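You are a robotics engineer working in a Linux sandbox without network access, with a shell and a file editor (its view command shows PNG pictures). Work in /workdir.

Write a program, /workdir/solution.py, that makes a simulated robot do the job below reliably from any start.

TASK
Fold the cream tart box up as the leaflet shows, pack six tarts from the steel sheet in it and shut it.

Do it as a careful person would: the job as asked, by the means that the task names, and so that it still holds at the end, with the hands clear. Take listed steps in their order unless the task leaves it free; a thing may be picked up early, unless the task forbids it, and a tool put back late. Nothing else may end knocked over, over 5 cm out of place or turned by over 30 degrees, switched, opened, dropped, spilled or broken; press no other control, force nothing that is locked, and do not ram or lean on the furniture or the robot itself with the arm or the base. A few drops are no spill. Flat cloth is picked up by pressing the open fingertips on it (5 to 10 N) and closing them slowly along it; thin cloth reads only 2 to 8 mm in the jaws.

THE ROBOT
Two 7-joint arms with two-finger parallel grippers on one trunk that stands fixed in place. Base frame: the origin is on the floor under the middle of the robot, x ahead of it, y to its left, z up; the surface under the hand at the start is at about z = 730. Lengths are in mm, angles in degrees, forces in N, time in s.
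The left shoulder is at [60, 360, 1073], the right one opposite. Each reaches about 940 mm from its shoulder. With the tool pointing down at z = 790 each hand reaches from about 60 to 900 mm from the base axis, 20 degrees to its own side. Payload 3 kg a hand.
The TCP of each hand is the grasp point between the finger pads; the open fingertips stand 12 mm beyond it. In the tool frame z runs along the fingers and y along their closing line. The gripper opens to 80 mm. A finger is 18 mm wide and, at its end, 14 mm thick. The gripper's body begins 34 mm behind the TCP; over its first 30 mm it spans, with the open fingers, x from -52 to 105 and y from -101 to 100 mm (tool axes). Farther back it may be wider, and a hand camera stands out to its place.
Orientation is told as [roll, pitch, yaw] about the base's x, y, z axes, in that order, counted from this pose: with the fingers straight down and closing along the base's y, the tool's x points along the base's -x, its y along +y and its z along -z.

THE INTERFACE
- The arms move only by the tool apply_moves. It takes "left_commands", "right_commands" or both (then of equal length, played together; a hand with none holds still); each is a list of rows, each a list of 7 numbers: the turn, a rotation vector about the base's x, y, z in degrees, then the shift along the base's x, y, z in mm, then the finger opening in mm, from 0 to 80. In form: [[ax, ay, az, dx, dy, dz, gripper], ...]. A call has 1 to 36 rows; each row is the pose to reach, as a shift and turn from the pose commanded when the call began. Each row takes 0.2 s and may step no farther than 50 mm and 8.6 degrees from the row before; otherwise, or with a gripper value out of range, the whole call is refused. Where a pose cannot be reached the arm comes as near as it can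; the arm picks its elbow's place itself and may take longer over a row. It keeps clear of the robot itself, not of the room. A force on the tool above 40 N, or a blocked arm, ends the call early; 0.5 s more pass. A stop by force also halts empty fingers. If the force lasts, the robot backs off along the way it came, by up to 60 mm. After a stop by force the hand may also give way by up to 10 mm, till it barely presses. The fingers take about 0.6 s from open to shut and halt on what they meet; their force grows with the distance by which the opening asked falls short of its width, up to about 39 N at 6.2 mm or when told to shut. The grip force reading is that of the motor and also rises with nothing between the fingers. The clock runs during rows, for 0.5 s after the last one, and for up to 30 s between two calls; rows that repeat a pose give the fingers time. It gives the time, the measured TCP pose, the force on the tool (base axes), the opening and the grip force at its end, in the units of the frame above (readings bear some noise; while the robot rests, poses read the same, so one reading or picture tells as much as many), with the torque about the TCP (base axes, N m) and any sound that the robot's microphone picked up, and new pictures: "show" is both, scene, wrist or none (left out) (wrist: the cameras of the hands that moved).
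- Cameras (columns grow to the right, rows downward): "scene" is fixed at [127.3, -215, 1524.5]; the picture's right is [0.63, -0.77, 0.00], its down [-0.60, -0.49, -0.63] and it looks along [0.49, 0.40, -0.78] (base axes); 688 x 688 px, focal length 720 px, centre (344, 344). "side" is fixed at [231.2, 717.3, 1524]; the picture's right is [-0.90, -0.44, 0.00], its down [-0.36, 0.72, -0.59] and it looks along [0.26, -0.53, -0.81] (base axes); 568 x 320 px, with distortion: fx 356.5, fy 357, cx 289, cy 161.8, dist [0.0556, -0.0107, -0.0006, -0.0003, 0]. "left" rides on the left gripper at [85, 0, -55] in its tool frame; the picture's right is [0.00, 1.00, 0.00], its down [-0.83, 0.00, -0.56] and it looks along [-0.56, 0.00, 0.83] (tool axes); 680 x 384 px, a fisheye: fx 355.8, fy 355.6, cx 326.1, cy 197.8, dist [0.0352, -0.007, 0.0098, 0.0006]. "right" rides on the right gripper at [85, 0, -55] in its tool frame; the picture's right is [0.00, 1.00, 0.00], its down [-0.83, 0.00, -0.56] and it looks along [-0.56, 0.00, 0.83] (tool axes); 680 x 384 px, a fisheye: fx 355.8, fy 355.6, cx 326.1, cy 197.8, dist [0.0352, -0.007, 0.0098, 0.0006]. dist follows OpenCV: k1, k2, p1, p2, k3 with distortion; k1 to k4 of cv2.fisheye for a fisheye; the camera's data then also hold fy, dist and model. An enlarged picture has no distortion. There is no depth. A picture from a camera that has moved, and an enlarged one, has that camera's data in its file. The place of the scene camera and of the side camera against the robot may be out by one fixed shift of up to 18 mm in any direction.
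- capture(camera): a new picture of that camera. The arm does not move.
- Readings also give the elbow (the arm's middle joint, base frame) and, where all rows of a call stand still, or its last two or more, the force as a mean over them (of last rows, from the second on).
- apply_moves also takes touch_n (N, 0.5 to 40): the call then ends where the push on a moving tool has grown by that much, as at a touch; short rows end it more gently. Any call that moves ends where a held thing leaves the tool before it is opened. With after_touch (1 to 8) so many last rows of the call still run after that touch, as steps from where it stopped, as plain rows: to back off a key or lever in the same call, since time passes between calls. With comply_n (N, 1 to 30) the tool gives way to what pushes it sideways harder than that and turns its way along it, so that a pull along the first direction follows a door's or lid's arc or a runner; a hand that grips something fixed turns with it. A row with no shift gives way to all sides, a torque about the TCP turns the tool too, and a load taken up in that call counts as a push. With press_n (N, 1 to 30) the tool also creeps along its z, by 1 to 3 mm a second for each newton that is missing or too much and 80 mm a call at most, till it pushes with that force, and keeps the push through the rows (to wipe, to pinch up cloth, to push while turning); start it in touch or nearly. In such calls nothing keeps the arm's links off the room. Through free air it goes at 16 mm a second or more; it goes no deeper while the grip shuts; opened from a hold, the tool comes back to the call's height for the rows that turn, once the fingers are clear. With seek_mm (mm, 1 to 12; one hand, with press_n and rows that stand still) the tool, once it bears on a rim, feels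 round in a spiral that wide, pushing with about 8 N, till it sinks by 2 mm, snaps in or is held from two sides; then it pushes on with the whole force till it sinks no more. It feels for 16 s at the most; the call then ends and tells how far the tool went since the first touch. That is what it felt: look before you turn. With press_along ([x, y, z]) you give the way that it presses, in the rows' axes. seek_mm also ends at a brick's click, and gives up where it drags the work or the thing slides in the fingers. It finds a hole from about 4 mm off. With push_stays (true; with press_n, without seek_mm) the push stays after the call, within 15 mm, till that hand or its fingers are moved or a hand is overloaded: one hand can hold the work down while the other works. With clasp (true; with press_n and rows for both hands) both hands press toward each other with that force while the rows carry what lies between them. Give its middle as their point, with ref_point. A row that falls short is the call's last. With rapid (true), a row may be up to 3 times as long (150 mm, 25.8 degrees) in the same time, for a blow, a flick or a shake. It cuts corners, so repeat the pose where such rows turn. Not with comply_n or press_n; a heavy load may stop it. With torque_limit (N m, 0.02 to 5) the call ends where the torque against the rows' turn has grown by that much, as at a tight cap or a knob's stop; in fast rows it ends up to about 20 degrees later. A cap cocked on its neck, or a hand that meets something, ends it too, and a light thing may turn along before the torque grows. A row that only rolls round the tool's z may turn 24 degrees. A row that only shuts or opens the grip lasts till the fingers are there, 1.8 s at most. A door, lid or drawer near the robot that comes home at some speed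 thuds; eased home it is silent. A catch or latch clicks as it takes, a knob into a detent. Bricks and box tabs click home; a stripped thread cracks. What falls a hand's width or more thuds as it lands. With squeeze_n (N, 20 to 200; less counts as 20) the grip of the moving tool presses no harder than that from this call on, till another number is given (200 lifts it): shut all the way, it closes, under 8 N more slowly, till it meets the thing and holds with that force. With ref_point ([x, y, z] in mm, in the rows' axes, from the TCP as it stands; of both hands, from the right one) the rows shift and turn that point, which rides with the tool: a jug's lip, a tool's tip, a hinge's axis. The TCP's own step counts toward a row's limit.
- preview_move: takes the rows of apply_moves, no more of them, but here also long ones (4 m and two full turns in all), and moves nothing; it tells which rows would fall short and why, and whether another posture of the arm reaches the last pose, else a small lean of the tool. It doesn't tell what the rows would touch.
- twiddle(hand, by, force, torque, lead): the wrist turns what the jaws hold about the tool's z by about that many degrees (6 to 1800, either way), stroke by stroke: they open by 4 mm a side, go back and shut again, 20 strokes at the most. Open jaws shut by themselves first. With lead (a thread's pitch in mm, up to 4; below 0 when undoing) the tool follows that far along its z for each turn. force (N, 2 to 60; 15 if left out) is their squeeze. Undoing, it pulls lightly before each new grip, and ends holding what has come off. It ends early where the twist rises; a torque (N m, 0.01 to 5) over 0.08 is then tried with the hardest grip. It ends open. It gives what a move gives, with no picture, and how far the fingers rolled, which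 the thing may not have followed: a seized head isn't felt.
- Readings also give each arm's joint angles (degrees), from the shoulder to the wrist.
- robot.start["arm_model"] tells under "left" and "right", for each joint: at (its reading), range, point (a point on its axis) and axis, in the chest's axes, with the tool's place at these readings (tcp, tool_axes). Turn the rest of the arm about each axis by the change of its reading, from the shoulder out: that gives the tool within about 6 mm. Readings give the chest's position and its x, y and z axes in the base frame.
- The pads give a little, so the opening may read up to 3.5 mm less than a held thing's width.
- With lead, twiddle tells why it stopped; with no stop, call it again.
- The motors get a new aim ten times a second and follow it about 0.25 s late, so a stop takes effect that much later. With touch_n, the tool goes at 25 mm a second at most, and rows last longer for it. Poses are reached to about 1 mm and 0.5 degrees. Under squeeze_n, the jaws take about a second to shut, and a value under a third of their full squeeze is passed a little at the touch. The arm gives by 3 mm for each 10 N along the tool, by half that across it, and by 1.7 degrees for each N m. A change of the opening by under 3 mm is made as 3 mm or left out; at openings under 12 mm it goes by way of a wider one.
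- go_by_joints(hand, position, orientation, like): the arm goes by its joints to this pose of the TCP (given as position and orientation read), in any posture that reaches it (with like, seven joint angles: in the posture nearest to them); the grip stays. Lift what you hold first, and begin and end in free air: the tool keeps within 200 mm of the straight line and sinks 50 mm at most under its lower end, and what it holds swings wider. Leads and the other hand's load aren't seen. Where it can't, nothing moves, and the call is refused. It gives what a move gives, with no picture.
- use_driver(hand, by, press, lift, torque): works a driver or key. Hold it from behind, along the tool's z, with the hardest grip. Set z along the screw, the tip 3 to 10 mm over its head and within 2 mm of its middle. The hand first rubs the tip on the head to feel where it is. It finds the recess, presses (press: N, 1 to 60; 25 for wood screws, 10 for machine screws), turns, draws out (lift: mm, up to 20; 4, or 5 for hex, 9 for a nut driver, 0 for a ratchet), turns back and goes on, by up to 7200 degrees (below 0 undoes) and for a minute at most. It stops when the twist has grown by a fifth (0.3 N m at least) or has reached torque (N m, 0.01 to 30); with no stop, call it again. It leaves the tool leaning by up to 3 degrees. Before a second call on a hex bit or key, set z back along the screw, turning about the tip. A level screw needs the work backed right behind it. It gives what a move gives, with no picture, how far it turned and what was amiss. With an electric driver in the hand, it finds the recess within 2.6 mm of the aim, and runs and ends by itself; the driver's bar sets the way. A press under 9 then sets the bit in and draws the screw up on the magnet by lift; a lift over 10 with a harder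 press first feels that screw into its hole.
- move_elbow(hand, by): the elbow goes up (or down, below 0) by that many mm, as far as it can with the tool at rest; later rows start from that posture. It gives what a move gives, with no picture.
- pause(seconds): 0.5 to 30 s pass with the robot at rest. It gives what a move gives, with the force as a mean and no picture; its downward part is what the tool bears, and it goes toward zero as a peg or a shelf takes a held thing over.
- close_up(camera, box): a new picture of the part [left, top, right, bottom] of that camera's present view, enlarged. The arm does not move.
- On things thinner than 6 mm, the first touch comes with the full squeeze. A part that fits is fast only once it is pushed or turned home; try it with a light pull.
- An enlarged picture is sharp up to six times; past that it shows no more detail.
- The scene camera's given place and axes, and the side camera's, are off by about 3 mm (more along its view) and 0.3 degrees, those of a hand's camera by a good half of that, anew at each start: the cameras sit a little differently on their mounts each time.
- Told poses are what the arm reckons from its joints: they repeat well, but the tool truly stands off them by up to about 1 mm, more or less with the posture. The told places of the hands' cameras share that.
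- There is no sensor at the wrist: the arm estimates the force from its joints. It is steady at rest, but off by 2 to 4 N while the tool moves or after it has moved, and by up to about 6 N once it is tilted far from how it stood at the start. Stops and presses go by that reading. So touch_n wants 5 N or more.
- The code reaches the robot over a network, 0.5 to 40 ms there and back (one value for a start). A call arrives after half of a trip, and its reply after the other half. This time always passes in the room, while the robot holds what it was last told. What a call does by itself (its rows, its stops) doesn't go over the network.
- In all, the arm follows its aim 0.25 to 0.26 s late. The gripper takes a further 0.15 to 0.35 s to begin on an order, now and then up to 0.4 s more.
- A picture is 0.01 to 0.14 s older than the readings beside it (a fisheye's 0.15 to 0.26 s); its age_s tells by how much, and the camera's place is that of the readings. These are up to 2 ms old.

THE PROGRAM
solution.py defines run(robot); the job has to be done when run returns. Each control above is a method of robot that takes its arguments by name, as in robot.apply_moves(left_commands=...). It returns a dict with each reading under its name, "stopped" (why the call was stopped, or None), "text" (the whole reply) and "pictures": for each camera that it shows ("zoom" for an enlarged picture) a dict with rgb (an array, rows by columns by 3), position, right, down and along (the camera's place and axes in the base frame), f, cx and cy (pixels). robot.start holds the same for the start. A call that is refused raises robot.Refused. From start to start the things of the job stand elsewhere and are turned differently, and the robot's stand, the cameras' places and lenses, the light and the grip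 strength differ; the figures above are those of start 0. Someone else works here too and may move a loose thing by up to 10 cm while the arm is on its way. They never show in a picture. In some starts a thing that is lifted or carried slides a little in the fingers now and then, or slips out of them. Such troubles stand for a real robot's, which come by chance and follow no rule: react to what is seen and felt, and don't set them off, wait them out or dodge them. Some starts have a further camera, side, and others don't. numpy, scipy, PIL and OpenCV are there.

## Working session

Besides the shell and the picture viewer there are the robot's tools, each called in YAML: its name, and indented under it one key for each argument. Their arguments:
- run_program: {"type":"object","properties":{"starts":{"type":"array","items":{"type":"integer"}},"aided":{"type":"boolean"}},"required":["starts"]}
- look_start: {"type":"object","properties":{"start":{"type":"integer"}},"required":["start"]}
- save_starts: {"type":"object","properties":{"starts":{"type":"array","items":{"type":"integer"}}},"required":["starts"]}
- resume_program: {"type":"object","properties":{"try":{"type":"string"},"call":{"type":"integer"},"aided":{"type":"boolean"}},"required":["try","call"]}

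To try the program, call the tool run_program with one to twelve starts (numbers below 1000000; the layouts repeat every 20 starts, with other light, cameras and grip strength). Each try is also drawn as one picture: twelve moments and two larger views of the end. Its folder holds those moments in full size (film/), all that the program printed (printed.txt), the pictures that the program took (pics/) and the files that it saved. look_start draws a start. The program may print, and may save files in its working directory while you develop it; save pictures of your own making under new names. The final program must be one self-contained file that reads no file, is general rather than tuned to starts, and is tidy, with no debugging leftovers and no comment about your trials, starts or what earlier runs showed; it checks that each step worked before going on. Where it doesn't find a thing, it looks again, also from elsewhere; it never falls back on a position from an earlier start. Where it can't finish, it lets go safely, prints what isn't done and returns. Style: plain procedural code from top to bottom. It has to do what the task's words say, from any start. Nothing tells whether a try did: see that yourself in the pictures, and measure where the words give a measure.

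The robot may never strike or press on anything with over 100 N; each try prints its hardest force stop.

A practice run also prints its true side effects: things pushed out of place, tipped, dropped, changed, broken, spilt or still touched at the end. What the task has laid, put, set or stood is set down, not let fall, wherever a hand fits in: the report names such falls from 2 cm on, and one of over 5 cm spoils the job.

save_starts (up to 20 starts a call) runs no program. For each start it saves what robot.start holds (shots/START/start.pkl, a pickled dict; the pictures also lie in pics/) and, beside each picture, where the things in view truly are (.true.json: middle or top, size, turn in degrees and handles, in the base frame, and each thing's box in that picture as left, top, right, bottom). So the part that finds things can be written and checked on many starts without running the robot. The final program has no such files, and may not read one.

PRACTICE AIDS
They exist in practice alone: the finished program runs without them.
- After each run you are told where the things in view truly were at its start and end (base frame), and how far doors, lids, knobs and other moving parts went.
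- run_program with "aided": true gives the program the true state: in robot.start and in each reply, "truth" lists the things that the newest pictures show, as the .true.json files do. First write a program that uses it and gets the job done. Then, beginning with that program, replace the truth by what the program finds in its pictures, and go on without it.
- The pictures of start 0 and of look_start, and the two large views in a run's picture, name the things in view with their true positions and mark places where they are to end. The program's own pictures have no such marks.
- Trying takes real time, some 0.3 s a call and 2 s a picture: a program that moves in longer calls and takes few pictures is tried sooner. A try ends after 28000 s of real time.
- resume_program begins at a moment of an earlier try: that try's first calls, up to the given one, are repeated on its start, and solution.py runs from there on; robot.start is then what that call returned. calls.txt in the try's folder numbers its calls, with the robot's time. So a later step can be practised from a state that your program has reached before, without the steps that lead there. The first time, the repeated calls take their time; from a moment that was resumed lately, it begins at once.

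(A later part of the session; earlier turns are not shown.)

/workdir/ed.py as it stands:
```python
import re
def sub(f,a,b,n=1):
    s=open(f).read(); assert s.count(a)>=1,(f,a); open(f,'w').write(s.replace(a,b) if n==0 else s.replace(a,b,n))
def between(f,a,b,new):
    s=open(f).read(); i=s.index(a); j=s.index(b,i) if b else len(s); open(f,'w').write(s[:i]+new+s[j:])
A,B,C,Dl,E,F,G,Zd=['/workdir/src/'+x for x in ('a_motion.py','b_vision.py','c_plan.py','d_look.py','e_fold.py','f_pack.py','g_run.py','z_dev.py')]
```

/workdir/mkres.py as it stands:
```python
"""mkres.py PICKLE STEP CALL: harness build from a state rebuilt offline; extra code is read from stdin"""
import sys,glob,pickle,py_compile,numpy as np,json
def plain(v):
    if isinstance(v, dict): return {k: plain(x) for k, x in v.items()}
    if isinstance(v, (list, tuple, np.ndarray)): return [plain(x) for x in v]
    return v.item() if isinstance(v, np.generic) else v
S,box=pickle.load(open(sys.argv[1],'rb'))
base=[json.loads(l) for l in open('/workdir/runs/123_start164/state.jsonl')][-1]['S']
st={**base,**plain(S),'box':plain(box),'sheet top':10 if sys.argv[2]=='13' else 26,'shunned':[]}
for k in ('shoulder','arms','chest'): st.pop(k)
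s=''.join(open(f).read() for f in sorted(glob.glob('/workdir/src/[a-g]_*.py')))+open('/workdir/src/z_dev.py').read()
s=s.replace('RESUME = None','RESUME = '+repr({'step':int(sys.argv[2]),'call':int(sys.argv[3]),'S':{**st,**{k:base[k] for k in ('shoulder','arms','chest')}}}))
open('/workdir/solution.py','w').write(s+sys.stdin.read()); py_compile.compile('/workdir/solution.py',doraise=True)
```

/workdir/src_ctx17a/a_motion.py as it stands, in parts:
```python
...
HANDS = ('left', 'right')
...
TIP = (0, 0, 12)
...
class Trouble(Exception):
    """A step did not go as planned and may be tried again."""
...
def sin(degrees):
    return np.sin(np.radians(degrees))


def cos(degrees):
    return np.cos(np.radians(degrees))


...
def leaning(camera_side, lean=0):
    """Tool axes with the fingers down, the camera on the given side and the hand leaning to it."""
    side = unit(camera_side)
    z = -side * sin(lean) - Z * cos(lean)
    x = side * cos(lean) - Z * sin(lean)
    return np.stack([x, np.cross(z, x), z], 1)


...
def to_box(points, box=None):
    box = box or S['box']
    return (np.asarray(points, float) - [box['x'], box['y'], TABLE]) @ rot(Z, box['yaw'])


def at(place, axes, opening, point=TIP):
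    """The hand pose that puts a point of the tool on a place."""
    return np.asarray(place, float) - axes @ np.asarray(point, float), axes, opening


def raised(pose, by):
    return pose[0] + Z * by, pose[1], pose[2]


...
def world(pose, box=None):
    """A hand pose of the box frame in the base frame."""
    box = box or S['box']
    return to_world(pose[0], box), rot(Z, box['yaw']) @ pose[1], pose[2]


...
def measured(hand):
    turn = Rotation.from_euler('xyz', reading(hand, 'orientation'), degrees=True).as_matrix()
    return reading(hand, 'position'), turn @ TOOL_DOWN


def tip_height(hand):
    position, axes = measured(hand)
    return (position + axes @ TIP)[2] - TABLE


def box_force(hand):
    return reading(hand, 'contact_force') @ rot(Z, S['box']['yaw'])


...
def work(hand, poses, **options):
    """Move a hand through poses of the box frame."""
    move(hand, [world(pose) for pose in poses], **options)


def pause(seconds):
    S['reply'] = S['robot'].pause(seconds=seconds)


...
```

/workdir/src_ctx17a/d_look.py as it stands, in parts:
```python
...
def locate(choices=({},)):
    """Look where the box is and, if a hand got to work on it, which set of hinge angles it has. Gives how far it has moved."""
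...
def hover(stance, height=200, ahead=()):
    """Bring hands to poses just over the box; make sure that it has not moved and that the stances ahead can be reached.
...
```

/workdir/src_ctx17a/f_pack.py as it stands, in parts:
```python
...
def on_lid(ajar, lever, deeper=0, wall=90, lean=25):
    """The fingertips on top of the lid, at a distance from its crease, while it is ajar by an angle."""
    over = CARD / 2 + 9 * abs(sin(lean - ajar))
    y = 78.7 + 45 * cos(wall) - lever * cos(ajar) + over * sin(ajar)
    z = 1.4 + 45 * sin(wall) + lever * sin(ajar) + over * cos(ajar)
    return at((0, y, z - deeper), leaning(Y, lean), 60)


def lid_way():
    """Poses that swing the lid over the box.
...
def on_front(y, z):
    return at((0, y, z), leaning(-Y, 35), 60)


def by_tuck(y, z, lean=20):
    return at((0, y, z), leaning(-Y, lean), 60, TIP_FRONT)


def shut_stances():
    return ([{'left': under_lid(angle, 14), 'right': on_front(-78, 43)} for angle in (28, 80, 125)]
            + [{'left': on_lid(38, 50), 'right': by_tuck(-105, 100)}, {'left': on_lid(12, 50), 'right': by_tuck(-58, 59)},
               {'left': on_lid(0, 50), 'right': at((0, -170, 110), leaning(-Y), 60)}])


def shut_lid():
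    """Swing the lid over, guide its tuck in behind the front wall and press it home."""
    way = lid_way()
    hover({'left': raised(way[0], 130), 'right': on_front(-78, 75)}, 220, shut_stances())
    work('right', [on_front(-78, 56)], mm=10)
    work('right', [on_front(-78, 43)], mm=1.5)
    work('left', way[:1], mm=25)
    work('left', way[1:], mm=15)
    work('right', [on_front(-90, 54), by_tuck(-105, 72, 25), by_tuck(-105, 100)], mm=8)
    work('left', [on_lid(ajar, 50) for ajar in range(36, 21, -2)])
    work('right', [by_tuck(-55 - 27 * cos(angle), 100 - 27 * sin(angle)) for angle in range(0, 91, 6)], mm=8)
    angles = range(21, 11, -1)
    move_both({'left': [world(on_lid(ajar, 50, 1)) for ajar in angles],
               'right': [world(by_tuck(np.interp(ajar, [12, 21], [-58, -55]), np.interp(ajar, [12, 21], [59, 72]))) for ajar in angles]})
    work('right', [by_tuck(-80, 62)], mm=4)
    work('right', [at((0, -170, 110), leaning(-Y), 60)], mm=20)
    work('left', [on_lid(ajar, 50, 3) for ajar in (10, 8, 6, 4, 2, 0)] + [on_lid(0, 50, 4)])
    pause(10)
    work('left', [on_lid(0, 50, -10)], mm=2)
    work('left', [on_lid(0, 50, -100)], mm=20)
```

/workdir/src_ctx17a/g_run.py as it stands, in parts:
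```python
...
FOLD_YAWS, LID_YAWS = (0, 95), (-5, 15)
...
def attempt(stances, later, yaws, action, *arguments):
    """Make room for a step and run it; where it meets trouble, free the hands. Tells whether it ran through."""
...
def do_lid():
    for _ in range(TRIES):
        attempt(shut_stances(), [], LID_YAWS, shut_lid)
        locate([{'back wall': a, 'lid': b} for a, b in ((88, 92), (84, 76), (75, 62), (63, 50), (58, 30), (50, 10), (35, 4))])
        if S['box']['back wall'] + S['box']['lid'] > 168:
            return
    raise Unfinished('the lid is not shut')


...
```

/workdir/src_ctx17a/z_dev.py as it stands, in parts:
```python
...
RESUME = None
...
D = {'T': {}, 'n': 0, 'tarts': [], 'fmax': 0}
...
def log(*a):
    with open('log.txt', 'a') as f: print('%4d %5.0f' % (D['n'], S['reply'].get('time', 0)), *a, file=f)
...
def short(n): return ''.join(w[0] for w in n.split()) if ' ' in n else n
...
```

```bash
cd /workdir; grep -v '  fit\| room' runs/129*/log.txt | cut -c1-200 | sed 's/  */ /g'
```

```text
 629 1093 STEP 13 shutting the lid
 631 1093 tr0 [ 0.5 31.5 62.8] [ -0.3 -66.8 56.1] F [0. 2. 9.] [ 0. -3. -0.] bw=87.9 lid=75.9 tuck=114.3 lw=91.8 rw=91.2 [499.0, 192.0] 15.0 0
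 634 1095 tr [-0.1 30.5 60.4] [ -0.1 -88.2 59.7] F [-0. -0. 2.] [-0. 0. 1.] bw=87.9 lid=79.4 tuck=67.9 lw=91.8 rw=91.2 [498.0, 192.0] 15.0 0
 637 1096 tr [-0.1 30.7 60.1] [ 0.4 -170.6 111.1] F [-0. -1. 3.] [-0. 1. 1.] bw=87.9 lid=79.9 tuck=67.9 lw=91.8 rw=91.2 [498.0, 192.0] 15.0 0
 640 1098 tr [ 0.2 27.8 54.2] [ 0.1 -170.3 110.9] F [-3. -2. 18.] [-0. 2. 1.] bw=87.9 lid=85.8 tuck=67.9 lw=91.8 rw=91.2 [498.0, 192.0] 15.0 0
 644 1111 tr [-0.2 28.6 61.7] [ 0.3 -170.3 110.7] F [ 0. -1. -2.] [-0. 2. 1.] bw=87.9 lid=75.8 tuck=48.0 lw=91.8 rw=91.2 [499.0, 192.0] 15.0 0
 647 1113 tr [ -0.2 28.3 151.6] [ 0.4 -170.3 110.6] F [ 0. -1. -2.] [-0. 2. 0.] bw=63.6 lid=59.5 tuck=48.3 lw=91.7 rw=91.2 [500.0, 190.0] 15.0 0
 652 1119 located moved 3.9 (499.6 190.4 15.3) fw=89 wt=84 iw=95 ls=89 rs=89 lbe=86 rbe=86 lfe=86 rfe=86 lw=92 rw=91 tuck=53 bw=53 lid=52 | TRUE (500 190 15 t0) tuck=48 wt=87 lid=52 iw=92 fw=89 bw=
 660 1126 tr [ 0.1 138.2 182.2] [ 0.3 -77.9 56.1] F [-0. -2. 0.] [-0. -1. 1.] bw=52.1 lid=52.4 tuck=48.3 lw=91.7 rw=91.2 [500.0, 190.0] 15.0 0
 663 1129 tr [ -0. 138.2 182.3] [ 0.4 -77.8 47.7] F [-0. -2. 0.] [-4. -2. 9.] bw=52.1 lid=52.4 tuck=48.3 lw=91.7 rw=91.2 [500.0, 190.0] 15.0 0
 666 1131 tr [ -0.1 138.2 52.9] [ 0.5 -78. 47.6] F [ 1. -1. 1.] [-3. -2. 9.] bw=52.1 lid=52.4 tuck=48.3 lw=91.7 rw=91.2 [500.0, 190.0] 15.0 0
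 669 1135 tr [-0.3 41.8 80.3] [ 0.8 -78.2 47.3] F [ 0. 0. -1.] [-2. -2. 8.] bw=81.6 lid=62.1 tuck=55.0 lw=91.7 rw=91.2 [500.0, 190.0] 15.0 0
 672 1138 tr [-0.4 41.9 80. ] [ -0. -113.2 96.8] F [ 0. -1. -1.] [-1. 1. -0.] bw=81.0 lid=62.9 tuck=55.0 lw=91.5 rw=91.2 [500.0, 190.0] 15.0 0
 675 1140 tr [ 0.2 32.9 67.6] [ -0. -113.2 96.6] F [0. 1. 3.] [-1. 1. 0.] bw=84.6 lid=73.5 tuck=55.0 lw=90.7 rw=90.5 [500.0, 190.0] 15.0 0
 678 1144 tr [ 0.3 33.2 67.6] [ 0.8 -64.4 70.4] F [1. 2. 2.] [ 0. -3. 1.] bw=85.0 lid=75.5 tuck=95.9 lw=90.7 rw=90.5 [498.0, 195.0] 15.0 0
 681 1147 tr [-0.1 32.4 63.9] [ 0.1 -66.9 56.5] F [-2. 4. 13.] [ 0. -3. 2.] bw=85.7 lid=79.9 tuck=87.9 lw=90.6 rw=90.4 [497.0, 198.0] 15.0 0
 684 1149 tr [ 0. 31.3 64. ] [ 0.5 -88.4 59.1] F [-1. 5. 13.] [1. 0. 0.] bw=86.7 lid=78.9 tuck=89.1 lw=90.6 rw=90.4 [497.0, 198.0] 15.0 0
 687 1150 tr [ 0.1 31.1 64. ] [ 0.1 -170.7 110.5] F [ 0. 4. 12.] [ 0. 0. -0.] bw=86.7 lid=78.8 tuck=89.1 lw=90.6 rw=90.4 [497.0, 198.0] 15.0 0
 688 1150 !! stopped in row 7 (left hand): the force on the tool passed its limit at 41 N (the readings are from after the stop); the commanded pose is now the mea []
 690 1152 tr [ 0.9 31. 64.2] [ 0.4 -171.1 110.3] F [2. 2. 3.] [ 0. -0. 0.] bw=85.7 lid=79.9 tuck=87.8 lw=90.6 rw=90.4 [497.0, 198.0] 15.0 0
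 690 1152 PRINT Trouble: stopped in row 7 (left hand): the force on the tool passed its limit at 41 N (the readings are from after the stop); the commanded pose is now the measured one
 699 1163 located moved 7.5 (498.0 197.6 15.0) fw=89 wt=84 iw=95 ls=89 rs=89 lbe=86 rbe=86 lfe=86 rfe=86 lw=79 rw=85 tuck=67 bw=86 lid=81 | TRUE (497 198 15 t0) tuck=88 wt=87 lid=80 iw=92 fw=89 bw=
 707 1172 tr [ -0.2 135.2 183.4] [ -0.1 -78.3 55.7] F [ 1. -2. -0.] [ 1. -0. 1.] bw=85.7 lid=79.9 tuck=87.8 lw=90.6 rw=90.4 [497.0, 198.0] 15.0 0
 710 1174 tr [ -0.2 135.2 183.5] [ 0.1 -78.2 46.5] F [ 1. -2. -0.] [-2. -2. 10.] bw=85.7 lid=79.9 tuck=87.9 lw=90.6 rw=90.4 [497.0, 198.0] 15.0 0
 713 1176 tr [ 0.2 134.9 53.5] [ 0.4 -78.3 46.4] F [-0. -1. 0.] [-2. -1. 9.] bw=85.7 lid=79.9 tuck=87.9 lw=90.6 rw=90.4 [498.0, 198.0] 15.0 0
 716 1180 tr [-0.3 41.1 80.8] [ 0.5 -78.4 46.3] F [ 0. -0. -2.] [-2. -1. 10.] bw=85.7 lid=79.9 tuck=87.9 lw=90.6 rw=90.4 [498.0, 198.0] 15.0 0
 719 1183 tr [-0.1 41.5 80.3] [ 0.2 -114. 97.2] F [ 1. 0. -2.] [ 0. -0. 0.] bw=85.7 lid=79.9 tuck=87.8 lw=90.6 rw=90.4 [498.0, 198.0] 15.0 0
 722 1185 tr [-0.4 33.5 66.9] [ 0.1 -114. 96.9] F [ 0. -1. 0.] [0. 0. 0.] bw=85.7 lid=79.9 tuck=87.8 lw=90.6 rw=90.4 [498.0, 198.0] 15.0 0
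 725 1189 tr [-0.4 33.4 67. ] [ -0.1 -64.1 69.5] F [ 0. -1. 0.] [-1. -2. 0.] bw=85.7 lid=79.9 tuck=87.8 lw=90.6 rw=90.4 [496.0, 205.0] 15.0 0
 728 1192 tr [-0. 32.1 64. ] [ -0.3 -67.4 55.7] F [-4. 4. 13.] [-0. -3. 1.] bw=85.9 lid=79.7 tuck=88.2 lw=90.6 rw=90.4 [496.0, 205.0] 15.0 0
 731 1194 tr [ 0.3 31.6 64. ] [ -0.1 -89.1 59. ] F [-3. 3. 13.] [ 0. -0. 0.] bw=86.1 lid=79.5 tuck=88.3 lw=90.6 rw=90.4 [496.0, 205.0] 15.0 0
 734 1196 tr [ 0.4 31.5 63.9] [ -0.2 -170.7 109.7] F [-2. 2. 13.] [1. 1. 0.] bw=86.1 lid=79.5 tuck=88.3 lw=90.6 rw=90.4 [496.0, 205.0] 15.0 0
 735 1196 !! stopped in row 6 (left hand): the force on the tool passed its limit at 41 N (the readings are from after the stop); the commanded pose is now the mea []
 737 1197 tr [ 2. 32.3 64. ] [ 0.2 -170.7 109.8] F [ 2. -0. 4.] [1. 1. 1.] bw=85.7 lid=79.9 tuck=87.8 lw=90.6 rw=90.4 [496.0, 205.0] 15.0 0
 737 1197 PRINT Trouble: stopped in row 6 (left hand): the force on the tool passed its limit at 41 N (the readings are from after the stop); the commanded pose is now the measured one
 744 1208 located moved 7.6 (496.7 204.8 14.6) fw=89 wt=84 iw=95 ls=89 rs=89 lbe=86 rbe=86 lfe=86 rfe=86 lw=79 rw=85 tuck=62 bw=86 lid=97 | TRUE (496 205 15 t0) tuck=88 wt=87 lid=80 iw=92 fw=89 bw=
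 744 1208 PRINT The box is folded, packed and shut.
```

```bash
cd /workdir; cat > e.py <<'EOF'
from ed import *
between(F,"def shut_lid():",None,'''def guide_tuck():
    """Bend the tuck in and lower the lid till the tuck is well behind the front wall; push on where it lands on that wall."""
    work('right', [on_front(-90, 54), by_tuck(-105, 72, 25), by_tuck(-105, 100)], mm=8)
    work('left', [on_lid(ajar, 50) for ajar in range(36, 21, -2)])
    work('right', [by_tuck(-55 - 27 * cos(angle), 100 - 27 * sin(angle)) for angle in range(0, 91, 6)], mm=8)
    angles = range(21, 6, -1)
    ys, zs = (np.interp(angles, [7, 12, 21], way) for way in ((-60, -58, -55), (56.5, 59, 72)))
    move_both({'left': [world(on_lid(ajar, 50, 1)) for ajar in angles], 'right': [world(by_tuck(y, z)) for y, z in zip(ys, zs)]})
    for y in (-56, -52, -48, -44):
        if tip_height('left') > 60:
            work('right', [by_tuck(y, 56.5)] * 2, mm=2)
    work('right', [by_tuck(-80, 58)], mm=4)
    work('right', [at((0, -170, 110), leaning(-Y), 60)], mm=20)


def shut_lid():
    """Swing the lid over, guide its tuck in behind the front wall and press it home."""
    way = lid_way()
    hover({'left': raised(way[0], 130), 'right': on_front(-78, 75)}, 220, shut_stances())
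    work('right', [on_front(-78, 56)], mm=10)
    work('right', [on_front(-78, 43)], mm=1.5)
    work('left', way[:1], mm=25)
    work('left', way[1:], mm=15)
    guide_tuck()
    if tip_height('left') < 60:
        work('left', [on_lid(ajar, 50, 3) for ajar in (6, 4, 2, 0)] + [on_lid(0, 50, 4)])
    if tip_height('left') > 52.5:
        raise Trouble('the tuck has not gone in')
    pause(10)
    work('left', [on_lid(0, 50, -10)], mm=2)
    work('left', [on_lid(0, 50, -100)], mm=20)
''')
sub(G,"""        attempt(shut_stances(), [], LID_YAWS, shut_lid)
""","""        through = attempt(shut_stances(), [], LID_YAWS, shut_lid)
""")
sub(G,"        if S['box']['back wall'] + S['box']['lid'] > 168:","        if through and S['box']['back wall'] + S['box']['lid'] > 168:")
EOF
PYTHONPATH=. python3 e.py
cat > tr_lid3.txt <<'EOF'

TRIES = 3
def tr(tag=''):
    S['robot'].capture(camera='right'); S['robot'].capture(camera='scene')
    log(' tr' + tag, *[to_box(measured(h)[0] + measured(h)[1] @ TIP)[1:] for h in HANDS], 'F', box_force('left').round()[1:], box_force('right').round()[1:], ' '.join('%s=%.1f' % (short(n), D['T'][n]['now']) for n in ('back wall', 'lid', 'tuck') if n in D['T']), D['T']['cream tart box']['centre'][:2])
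_mb = move_both
def move_both(ways, *a, **k):
    try: _mb(ways, *a, **k)
    finally:
        names = [x.name for x in traceback.extract_stack()]
        if 'guide_tuck' in names: D['on'] = True
        if D.get('on') and 'shut_lid' in names: tr()
        if 'shut_lid' not in names: D['on'] = False
_do_lid = do_lid
def do_lid():
    S['at work'] = True
    if RESUME['call'] > 620: locate([{'back wall': a, 'lid': b} for a, b in ((88, 92), (84, 76), (75, 62), (63, 50), (58, 30), (50, 10), (35, 4))])
    _do_lid()
EOF
python3 mkres.py /tmp/s1004.pkl 13 638 < tr_lid3.txt; grep -h 'shut_lid' runs/12[136]*/moves.txt | awk '{print $7}' | tr -d ']' | awk '$1>44 && $1<53' | sort -n | tr '\n' ' '
```

```text
49.8 49.9 49.9 50. 50. 50. 50.1 50.1 50.2 50.2 
```

resume_program:
  try: "127_start1004"
  call: 638
  aided: true

```text
start 1004: the program ran to its end; ended at 1227 s after 105 calls; force stops 0; side effects: none; picture: runs/130_start1004/film.png
truly, at the start (base frame, mm): cream tart box middle [412.0, 183.0, 731.0], turned 9.0 degrees; tart middle [608.0, -202.0, 744.0], turned -103.0 degrees; cream tart box inside top [412.0, 185.0, 733.0], turned 9.0 degrees; tart middle [482.0, -97.0, 744.0], turned 22.0 degrees; tart middle [554.0, -113.0, 744.0], turned -28.0 degrees; tart middle [625.0, -130.0, 744.0], turned -78.0 degrees; tart middle [466.0, -169.0, 744.0], turned -3.0 degrees; tart middle [537.0, -185.0, 744.0], turned -53.0 degrees; leaflet middle [738.0, 290.0, 863.0], turned -89.0 degrees; cream tart box right back ear middle [510.0, 298.0, 731.0], turned to 0.0 degrees (shut 90.0, open 0.0); cream tart box right side middle [525.0, 200.0, 731.0], turned to 0.0 degrees (shut 90.0, open 0.0); basket middle [505.0, -375.0, 748.0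], turned -90.0 degrees; cream tart box right lid wing middle [486.0, 393.0, 731.0], turned to 0.0 degrees (shut 90.0, open 0.0); cream tart box right front ear middle [540.0, 99.0, 731.0], turned to -0.0 degrees (shut 90.0, open 0.0); cream tart box back wall middle [398.0, 281.0, 731.0], turned to -0.0 degrees (shut 90.0, open 0.0); steel sheet middle [545.0, -149.0, 734.0], turned 77.0 degrees
truly, at the end (base frame, mm): cream tart box inside top [494.0, 218.0, 733.0], turned 16.0 degrees; cream tart box wall top middle [514.0, 146.0, 776.0], turned to 91.8 degrees (shut 90.0, open 0.0); cream tart box back wall middle [474.0, 292.0, 754.0], turned to 87.4 degrees (shut 90.0, open 0.0); cream tart box front wall middle [515.0, 143.0, 754.0], turned to 89.4 degrees (shut 90.0, open 0.0); cream tart box inner wall middle [513.0, 150.0, 754.0], turned to 87.3 degrees (shut 90.0, open 0.0); cream tart box lid middle [492.0, 224.0, 773.0], turned to 95.3 degrees (shut 90.0, open 0.0); cream tart box lid flap middle [512.0, 154.0, 752.0], turned to 84.3 degrees (shut 90.0, open 0.0); cream tart box right lid wing middle [577.0, 245.0, 756.0], turned to 90.5 degrees (shut 90.0, open 0.0); cream tart box right side middle [583.0, 241.0, 754.0], turned to 89.7 degrees (shut 90.0, open 0.0); cream tart box left lid wing middle [409.0, 198.0, 756.0], turned to 90.1 degrees (shut 90.0, open 0.0); cream tart box left side middle [406.0, 192.0, 754.0], turned to 89.9 degrees (shut 90.0, open 0.0); leaflet middle [738.0, 290.0, 863.0], turned -89.0 degrees; steel sheet middle [545.0, -149.0, 734.0], turned 77.0 degrees
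truly, parts that move: cream tart box right back ear turns from 90 (shut) to 0 (open) degrees: 0 at the start, 0 to 90.1 on the way, 89.3 at the end; cream tart box right side turns from 90 (shut) to 0 (open) degrees: 0 at the start, 0 to 89.7 on the way, 89.7 at the end; cream tart box right lid wing turns from 90 (shut) to 0 (open) degrees: 0 at the start, 0 to 91.8 on the way, 90.5 at the end; cream tart box right front ear turns from 90 (shut) to 0 (open) degrees: -0 at the start, -0 to -0 on the way, -0 at the end; cream tart box back wall turns from 90 (shut) to 0 (open) degrees: -0 at the start, -0 to 90.6 on the way, 87.4 at the end; cream tart box lid flap turns from 90 (shut) to 0 (open) degrees: 114.3 at the start, 24.7 to 114.3 on the way, 84.3 at the end; cream tart box wall top turns from 90 (shut) to 0 (open) degrees: 86.6 at the start, 86.6 to 91.8 on the way, 91.8 at the end; cream tart box lid turns from 90 (shut) to 0 (open) degrees: 75.8 at the start, 52.1 to 95.3 on the way, 95.3 at the end
Trouble: the tuck has not gone in
The box is folded, packed and shut.
```

```bash
cd /workdir; grep -v '  fit\| room' runs/130*/log.txt | cut -c1-250 | sed 's/  */ /g'
```

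```text
 638 1118 STEP 13 shutting the lid
 641 1120 located moved 4.5 (500.1 189.9 15.3) fw=89 wt=84 iw=95 ls=89 rs=89 lbe=86 rbe=86 lfe=86 rfe=86 lw=91 rw=91 tuck=53 bw=52 lid=52 | TRUE (500 190 15 t0) tuck=49 lid=52 rw=91 lw=92 wt=87 iw=92 fw=89 rs=90 bw=52
 653 1138 tr [41. 80.1] [-113.4 97.3] F [ 1. -2.] [1. 0.] bw=81.2 lid=63.2 tuck=61.5 [500.0, 190.0]
 656 1141 tr [33. 67.6] [-113.4 97.4] F [-0. 3.] [0. 0.] bw=84.7 lid=73.9 tuck=61.5 [500.0, 190.0]
 659 1145 tr [33.2 67.2] [-63.6 70.1] F [1. 1.] [-2. 2.] bw=85.4 lid=77.7 tuck=81.9 [497.0, 200.0]
 662 1148 tr [32.2 63. ] [-70.3 57.6] F [ 7. 20.] [-3. 8.] bw=85.9 lid=81.2 tuck=70.9 [497.0, 200.0]
 665 1150 tr [32.2 62.9] [-70.1 57.5] F [ 7. 20.] [-12. 10.] bw=85.8 lid=81.2 tuck=71.0 [497.0, 201.0]
 668 1151 tr [32.7 63.1] [-68.9 57.6] F [ 9. 23.] [-17. 10.] bw=85.8 lid=81.1 tuck=72.8 [497.0, 201.0]
 671 1152 tr [34.1 63. ] [-67.2 57.4] F [12. 23.] [-22. 10.] bw=85.8 lid=81.0 tuck=73.3 [498.0, 203.0]
 674 1153 tr [36. 63.3] [-65. 57.7] F [15. 23.] [-28. 10.] bw=85.9 lid=80.9 tuck=73.5 [498.0, 205.0]
 677 1156 tr [29.8 56.8] [-87.7 55.3] F [2. 6.] [-0. -1.] bw=90.6 lid=84.1 tuck=47.9 [497.0, 203.0]
 680 1158 tr [29.7 56.8] [-170.3 110.5] F [2. 4.] [0. 0.] bw=90.6 lid=84.1 tuck=47.8 [497.0, 203.0]
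 683 1159 tr [29.2 54. ] [-170.1 110.9] F [ 6. 20.] [0. 0.] bw=90.6 lid=86.7 tuck=24.7 [497.0, 203.0]
 683 1159 PRINT Trouble: the tuck has not gone in
 689 1168 located moved 10.8 (497.9 200.5 15.2) fw=89 wt=84 iw=95 ls=89 rs=89 lbe=86 rbe=86 lfe=86 rfe=86 lw=90 rw=90 tuck=47 bw=51 lid=53 | TRUE (497 201 15 t0) tuck=46 lid=52 rw=90 lw=91 wt=87 iw=92 fw=89 rs=90 bw=52 ls=89 rbe=89 lbe=86
 701 1185 tr [41.4 80. ] [-113.2 97.1] F [ 1. -1.] [0. 0.] bw=81.5 lid=63.4 tuck=57.5 [497.0, 201.0]
 704 1188 tr [32.9 67.3] [-113.3 96.8] F [0. 2.] [0. 0.] bw=84.8 lid=74.6 tuck=57.5 [497.0, 201.0]
 707 1192 tr [33.3 67.2] [-63. 70.] F [2. 1.] [-2. -0.] bw=85.3 lid=77.5 tuck=82.7 [495.0, 211.0]
 710 1196 tr [32.1 64.2] [-68.8 57.7] F [ 9. 27.] [-5. 8.] bw=85.7 lid=80.0 tuck=76.6 [495.0, 211.0]
 713 1197 tr [32.3 64.3] [-68. 57.6] F [ 9. 28.] [-11. 9.] bw=85.7 lid=80.0 tuck=78.1 [495.0, 211.0]
 716 1198 tr [32.5 64.3] [-67.5 57.5] F [10. 27.] [-17. 12.] bw=85.6 lid=80.0 tuck=78.4 [496.0, 211.0]
 719 1199 tr [33.6 64.3] [-66.3 57.7] F [12. 27.] [-22. 12.] bw=85.6 lid=79.9 tuck=79.0 [496.0, 213.0]
 722 1200 tr [34.6 64.7] [-63.2 57.9] F [14. 28.] [-24. 11.] bw=85.6 lid=79.5 tuck=84.2 [496.0, 214.0]
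 725 1203 tr [29.4 55.6] [-87.7 54.9] F [-0. 0.] [ 1. -0.] bw=86.9 lid=89.8 tuck=88.9 [494.0, 217.0]
 728 1205 tr [29.5 55.5] [-170. 110.1] F [-0. 0.] [ 0. -0.] bw=86.9 lid=89.8 tuck=88.9 [494.0, 217.0]
 731 1206 tr [29. 49.1] [-169.9 109.9] F [-1. 6.] [ 0. -0.] bw=87.4 lid=95.3 tuck=84.3 [494.0, 217.0]
 735 1219 tr [28.4 61.7] [-169.9 109.8] F [-1. -1.] [ 0. -0.] bw=87.4 lid=95.3 tuck=84.3 [494.0, 217.0]
 738 1221 tr [ 29.2 151.7] [-170. 109.7] F [-1. -2.] [ 0. -0.] bw=87.4 lid=95.3 tuck=84.3 [494.0, 217.0]
 743 1227 located moved 17.2 (494.4 217.3 15.3) fw=89 wt=84 iw=95 ls=89 rs=89 lbe=86 rbe=86 lfe=86 rfe=86 lw=90 rw=91 tuck=50 bw=88 lid=87 | TRUE (494 217 16 t0) tuck=84 lid=95 rw=90 lw=90 wt=92 iw=87 fw=89 rs=90 bw=87 ls=90 rbe=89 lbe=89
 743 1227 PRINT The box is folded, packed and shut.
```

```bash
cd /workdir && ls && wc -l src/*.py && cat mk.sh mkres.py tr_lid3.txt
```

```text
L20.pkl
__pycache__
armm.py
cam.py
cut.sh
dev.py
devx.sh
e.py
e1.py
ed.py
fn.sh
k2.py
k3.py
kin.py
lay20.pkl
layouts.pkl
lg.sh
lib0.py
lib1.py
lib2.py
lib3.py
lib4.py
lib5.py
mk.sh
mklay.py
mkres.py
newplan.py
off.py
old
pics
runs
shots
show.sh
sm.sh
solution.py
src
src_ctx10
src_ctx11
src_ctx12a
src_ctx12b
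src_ctx13a
src_ctx14a
src_ctx15a
src_ctx16a
src_ctx16b
src_ctx17a
src_ctx6
src_ctx7
src_ctx8
src_ctx9
start0
t1.py
t10.py
t11.py
t12.py
t16a.py
t16b.py
t17a.py
t17b.py
t17c.py
t17d.py
t2.py
t3.py
t4.py
t5.py
t6.old
t6.out
t6.py
t7.py
t8.py
t9.py
t_a.py
t_apart.py
t_g1.py
t_g2.py
t_g3.py
t_g4.py
t_g5.py
t_g6.py
t_grip.py
t_guard3_DO_NOT_RUN.py
t_sv.py
t_v.py
t_v2.py
t_v3.py
tr_lid.txt
tr_lid2.txt
tr_lid3.txt
  267 src/a_motion.py
  346 src/b_vision.py
  183 src/c_plan.py
  271 src/d_look.py
  292 src/e_fold.py
  246 src/f_pack.py
  144 src/g_run.py
   34 src/t_guard.py
   62 src/t_guard2.py
   23 src/t_survey.py
    7 src/t_x.py
  104 src/z_dev.py
 1979 total
#!/bin/bash
cat "$@" > solution.py; python3 -m py_compile solution.py
"""mkres.py PICKLE STEP CALL: harness build from a state rebuilt offline; extra code is read from stdin"""
import sys,glob,pickle,py_compile,numpy as np,json
def plain(v):
    if isinstance(v, dict): return {k: plain(x) for k, x in v.items()}
    if isinstance(v, (list, tuple, np.ndarray)): return [plain(x) for x in v]
    return v.item() if isinstance(v, np.generic) else v
S,box=pickle.load(open(sys.argv[1],'rb'))
base=[json.loads(l) for l in open('/workdir/runs/123_start164/state.jsonl')][-1]['S']
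st={**base,**plain(S),'box':plain(box),'sheet top':10 if sys.argv[2]=='13' else 26,'shunned':[]}
for k in ('shoulder','arms','chest'): st.pop(k)
s=''.join(open(f).read() for f in sorted(glob.glob('/workdir/src/[a-g]_*.py')))+open('/workdir/src/z_dev.py').read()
s=s.replace('RESUME = None','RESUME = '+repr({'step':int(sys.argv[2]),'call':int(sys.argv[3]),'S':{**st,**{k:base[k] for k in ('shoulder','arms','chest')}}}))
open('/workdir/solution.py','w').write(s+sys.stdin.read()); py_compile.compile('/workdir/solution.py',doraise=True)

TRIES = 3
def tr(tag=''):
    S['robot'].capture(camera='right'); S['robot'].capture(camera='scene')
    log(' tr' + tag, *[to_box(measured(h)[0] + measured(h)[1] @ TIP)[1:] for h in HANDS], 'F', box_force('left').round()[1:], box_force('right').round()[1:], ' '.join('%s=%.1f' % (short(n), D['T'][n]['now']) for n in ('back wall', 'lid', 'tuck') if n in D['T']), D['T']['cream tart box']['centre'][:2])
_mb = move_both
def move_both(ways, *a, **k):
    try: _mb(ways, *a, **k)
    finally:
        names = [x.name for x in traceback.extract_stack()]
        if 'guide_tuck' in names: D['on'] = True
        if D.get('on') and 'shut_lid' in names: tr()
        if 'shut_lid' not in names: D['on'] = False
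_do_lid = do_lid
def do_lid():
    S['at work'] = True
    if RESUME['call'] > 620: locate([{'back wall': a, 'lid': b} for a, b in ((88, 92), (84, 76), (75, 62), (63, 50), (58, 30), (50, 10), (35, 4))])
    _do_lid()
```

```bash
cd /workdir && cat src/g_run.py && diff -r src src_ctx17a
```

```text
# ---------------------------------------------------------------- the job

TRIES = 8
FOLD_YAWS, LID_YAWS = (0, 95), (-5, 15)
LOCKED_FRONT = {'front wall': 89, 'wall top': 84, 'inner wall': 95, 'left side': 89, 'right side': 89}


def attempt(stances, later, yaws, action, *arguments):
    """Make room for a step and run it; where it meets trouble, free the hands. Tells whether it ran through."""
    try:
        make_room(stances, later, yaws)
        action(*arguments)
        return True
    except Trouble as trouble:
        print('Trouble:', trouble)
        if isinstance(trouble, OutOfReach):
            S['shunned'].append(box_place())
        let_go()
        return False


def do_flap(part, least, later, yaws):
    name = part['name']
    ears = [ear for ear, panel in PANELS.items() if panel[0] == name]
    choices = [{name: angle, **dict.fromkeys(ears, EAR_SPLAY if angle > 60 else 0)}
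               for angle in (least + 10, least + 20, least, least - 12, 40, 25, 10, 0)]
    for _ in range(TRIES):
        through = attempt(flap_stances(part), later, yaws, fold_flap, part)
        locate(choices)
        if through and S['box'][name] >= least:
            return
    raise Unfinished(f'the {name} does not stay up')


def do_ear(part, later):
    name = part['name']
    for _ in range(TRIES):
        through = attempt(ear_stances(part), later, FOLD_YAWS, fold_ear, part)
        moved = locate([{name: angle} for angle in (86, 40, 20, 0, EAR_SPLAY)])
        if through and moved < 12 and S['box'][name] > 60:
            return
    raise Unfinished(f'the {name} is not folded in')


def front_is_up():
    return S['box'].get('front wall') == LOCKED_FRONT['front wall']


def do_front():
    loose = [{'front wall': a, 'wall top': b, 'inner wall': c}
             for a, b, c in ((70, 60, 60), (51, 52, 63), (55, 55, 45), (50, 45, 15), (52, 30, 4), (50, 10, 4), (48, 0, 0),
                             (35, 0, 0), (20, 0, 0), (10, 0, 0), (0, 0, 0))]
    S['clicks'] = 0
    for _ in range(TRIES):
        for hand in HANDS:
            if S['box'].get('front wall', 0) > 20 and S['box'][hand + ' side'] < 83:
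                attempt([{hand: on_side(hand)}], front_stances(), FOLD_YAWS, straighten_side, hand)
                locate()
        if not (S['clicks'] and front_is_up()):
            attempt(front_stances(), [], FOLD_YAWS, roll_front)
            locate([LOCKED_FRONT] + loose)
        if front_is_up():
            through = attempt([{'right': on_rim(45)}], [], (-90, 120), press_front)
            locate([LOCKED_FRONT] + loose)
            if through and S['clicks'] and front_is_up():
                return
    raise Unfinished('the front wall is not locked')


def do_back(later):
    for _ in range(TRIES):
        through = attempt(back_stances(), later, LID_YAWS, raise_back)
        locate([{'back wall': angle, 'lid': 4} for angle in (35, 42, 50, 28, 20, 10, 0)])
        if through and S['box']['back wall'] + S['box']['lid'] > 30:
            return
    raise Unfinished('the back wall does not stay up')


def do_tarts():
    """Pack the tarts one by one; after each miss the next grip is a little narrower."""
    spots, misses = [], 0
    for _ in range(16):
        inside, outside = look_at_tarts()
        if len(inside) >= 6:
            S['sheet top'] = 10
            return
        if outside:
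            taken = [to_box([*tart, TABLE])[:2] for tart in inside]
            if len(inside) < min(len(spots), 6 - len(outside)):
                taken += spots
            spot = free_spot(taken)
            if attempt(pack_stances(), shut_stances(), LID_YAWS, pack_tart, outside, spot, TART_GRIP - min(misses, 3)):
                spots, misses = spots + [spot[:2]], 0
            else:
                misses += 1
    raise Unfinished('not all six tarts are packed')


def do_lid():
    for _ in range(TRIES):
        through = attempt(shut_stances(), [], LID_YAWS, shut_lid)
        locate([{'back wall': a, 'lid': b} for a, b in ((88, 92), (84, 76), (75, 62), (63, 50), (58, 30), (50, 10), (35, 4))])
        if through and S['box']['back wall'] + S['box']['lid'] > 168:
            return
    raise Unfinished('the lid is not shut')


def steps():
    """The leaflet's steps in their order: each one's title, function and arguments."""
    walls = [flap_stances(part) for part in SIDES] + [ear_stances(part) for part in EARS] + [front_stances()]
    lid = back_stances() + pack_stances() + shut_stances()
    return ([('finding the blank and the tarts', survey)]
            + [(part['name'], do_flap, part, 70, sum(walls[i + 1:], []), FOLD_YAWS) for i, part in enumerate(SIDES)]
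            + [(part['name'], do_ear, part, sum(walls[i + 3:], [])) for i, part in enumerate(EARS)]
            + [('front wall', do_front)]
            + [(part['name'], do_flap, part, 78, flap_stances(WINGS[1]), FOLD_YAWS) for part in WINGS]
            + [('tuck', do_flap, TUCK, 54, lid, LID_YAWS), ('back wall', do_back, lid),
               ('packing the tarts', do_tarts), ('shutting the lid', do_lid)])


def begin(robot):
    S.update(robot=robot, reply=robot.start, arms=robot.start['arm_model'], chest=np.array(robot.start['chest position']),
             clicks=0, pinning=None, mat={}, mount={hand: np.zeros(7) for hand in HANDS})
    S['at work'] = False
    S['shoulder'] = {hand: S['chest'] + S['arms'][hand]['point'][0] for hand in HANDS}
    S['aim'] = {hand: measured(hand) + (80,) for hand in HANDS}


def run(robot):
    begin(robot)
    todo = steps()
    try:
        while todo:
            _, action, *arguments = todo[0]
            S['shunned'] = []
            action(*arguments)
            todo.pop(0)
        print('The box is folded, packed and shut.')
    except (Trouble, Unfinished, robot.Refused) as reason:
        let_go()
        print('Stopped:', reason)
        print('Not done:', ', '.join(title for title, *_ in todo))
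diff -r src/f_pack.py src_ctx17a/f_pack.py
216,230d215
< def guide_tuck():
<     """Bend the tuck in and lower the lid till the tuck is well behind the front wall; push on where it lands on that wall."""
<     work('right', [on_front(-90, 54), by_tuck(-105, 72, 25), by_tuck(-105, 100)], mm=8)
<     work('left', [on_lid(ajar, 50) for ajar in range(36, 21, -2)])
<     work('right', [by_tuck(-55 - 27 * cos(angle), 100 - 27 * sin(angle)) for angle in range(0, 91, 6)], mm=8)
<     angles = range(21, 6, -1)
<     ys, zs = (np.interp(angles, [7, 12, 21], way) for way in ((-60, -58, -55), (56.5, 59, 72)))
<     move_both({'left': [world(on_lid(ajar, 50, 1)) for ajar in angles], 'right': [world(by_tuck(y, z)) for y, z in zip(ys, zs)]})
<     for y in (-56, -52, -48, -44):
<         if tip_height('left') > 60:
<             work('right', [by_tuck(y, 56.5)] * 2, mm=2)
<     work('right', [by_tuck(-80, 58)], mm=4)
<     work('right', [at((0, -170, 110), leaning(-Y), 60)], mm=20)
< 
< 
239,243c224,232
<     guide_tuck()
<     if tip_height('left') < 60:
<         work('left', [on_lid(ajar, 50, 3) for ajar in (6, 4, 2, 0)] + [on_lid(0, 50, 4)])
<     if tip_height('left') > 52.5:
<         raise Trouble('the tuck has not gone in')
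---
>     work('right', [on_front(-90, 54), by_tuck(-105, 72, 25), by_tuck(-105, 100)], mm=8)
>     work('left', [on_lid(ajar, 50) for ajar in range(36, 21, -2)])
>     work('right', [by_tuck(-55 - 27 * cos(angle), 100 - 27 * sin(angle)) for angle in range(0, 91, 6)], mm=8)
>     angles = range(21, 11, -1)
>     move_both({'left': [world(on_lid(ajar, 50, 1)) for ajar in angles],
>                'right': [world(by_tuck(np.interp(ajar, [12, 21], [-58, -55]), np.interp(ajar, [12, 21], [59, 72]))) for ajar in angles]})
>     work('right', [by_tuck(-80, 62)], mm=4)
>     work('right', [at((0, -170, 110), leaning(-Y), 60)], mm=20)
>     work('left', [on_lid(ajar, 50, 3) for ajar in (10, 8, 6, 4, 2, 0)] + [on_lid(0, 50, 4)])
diff -r src/g_run.py src_ctx17a/g_run.py
103c103
<         through = attempt(shut_stances(), [], LID_YAWS, shut_lid)
---
>         attempt(shut_stances(), [], LID_YAWS, shut_lid)
105c105
<         if through and S['box']['back wall'] + S['box']['lid'] > 168:
---
>         if S['box']['back wall'] + S['box']['lid'] > 168:
```

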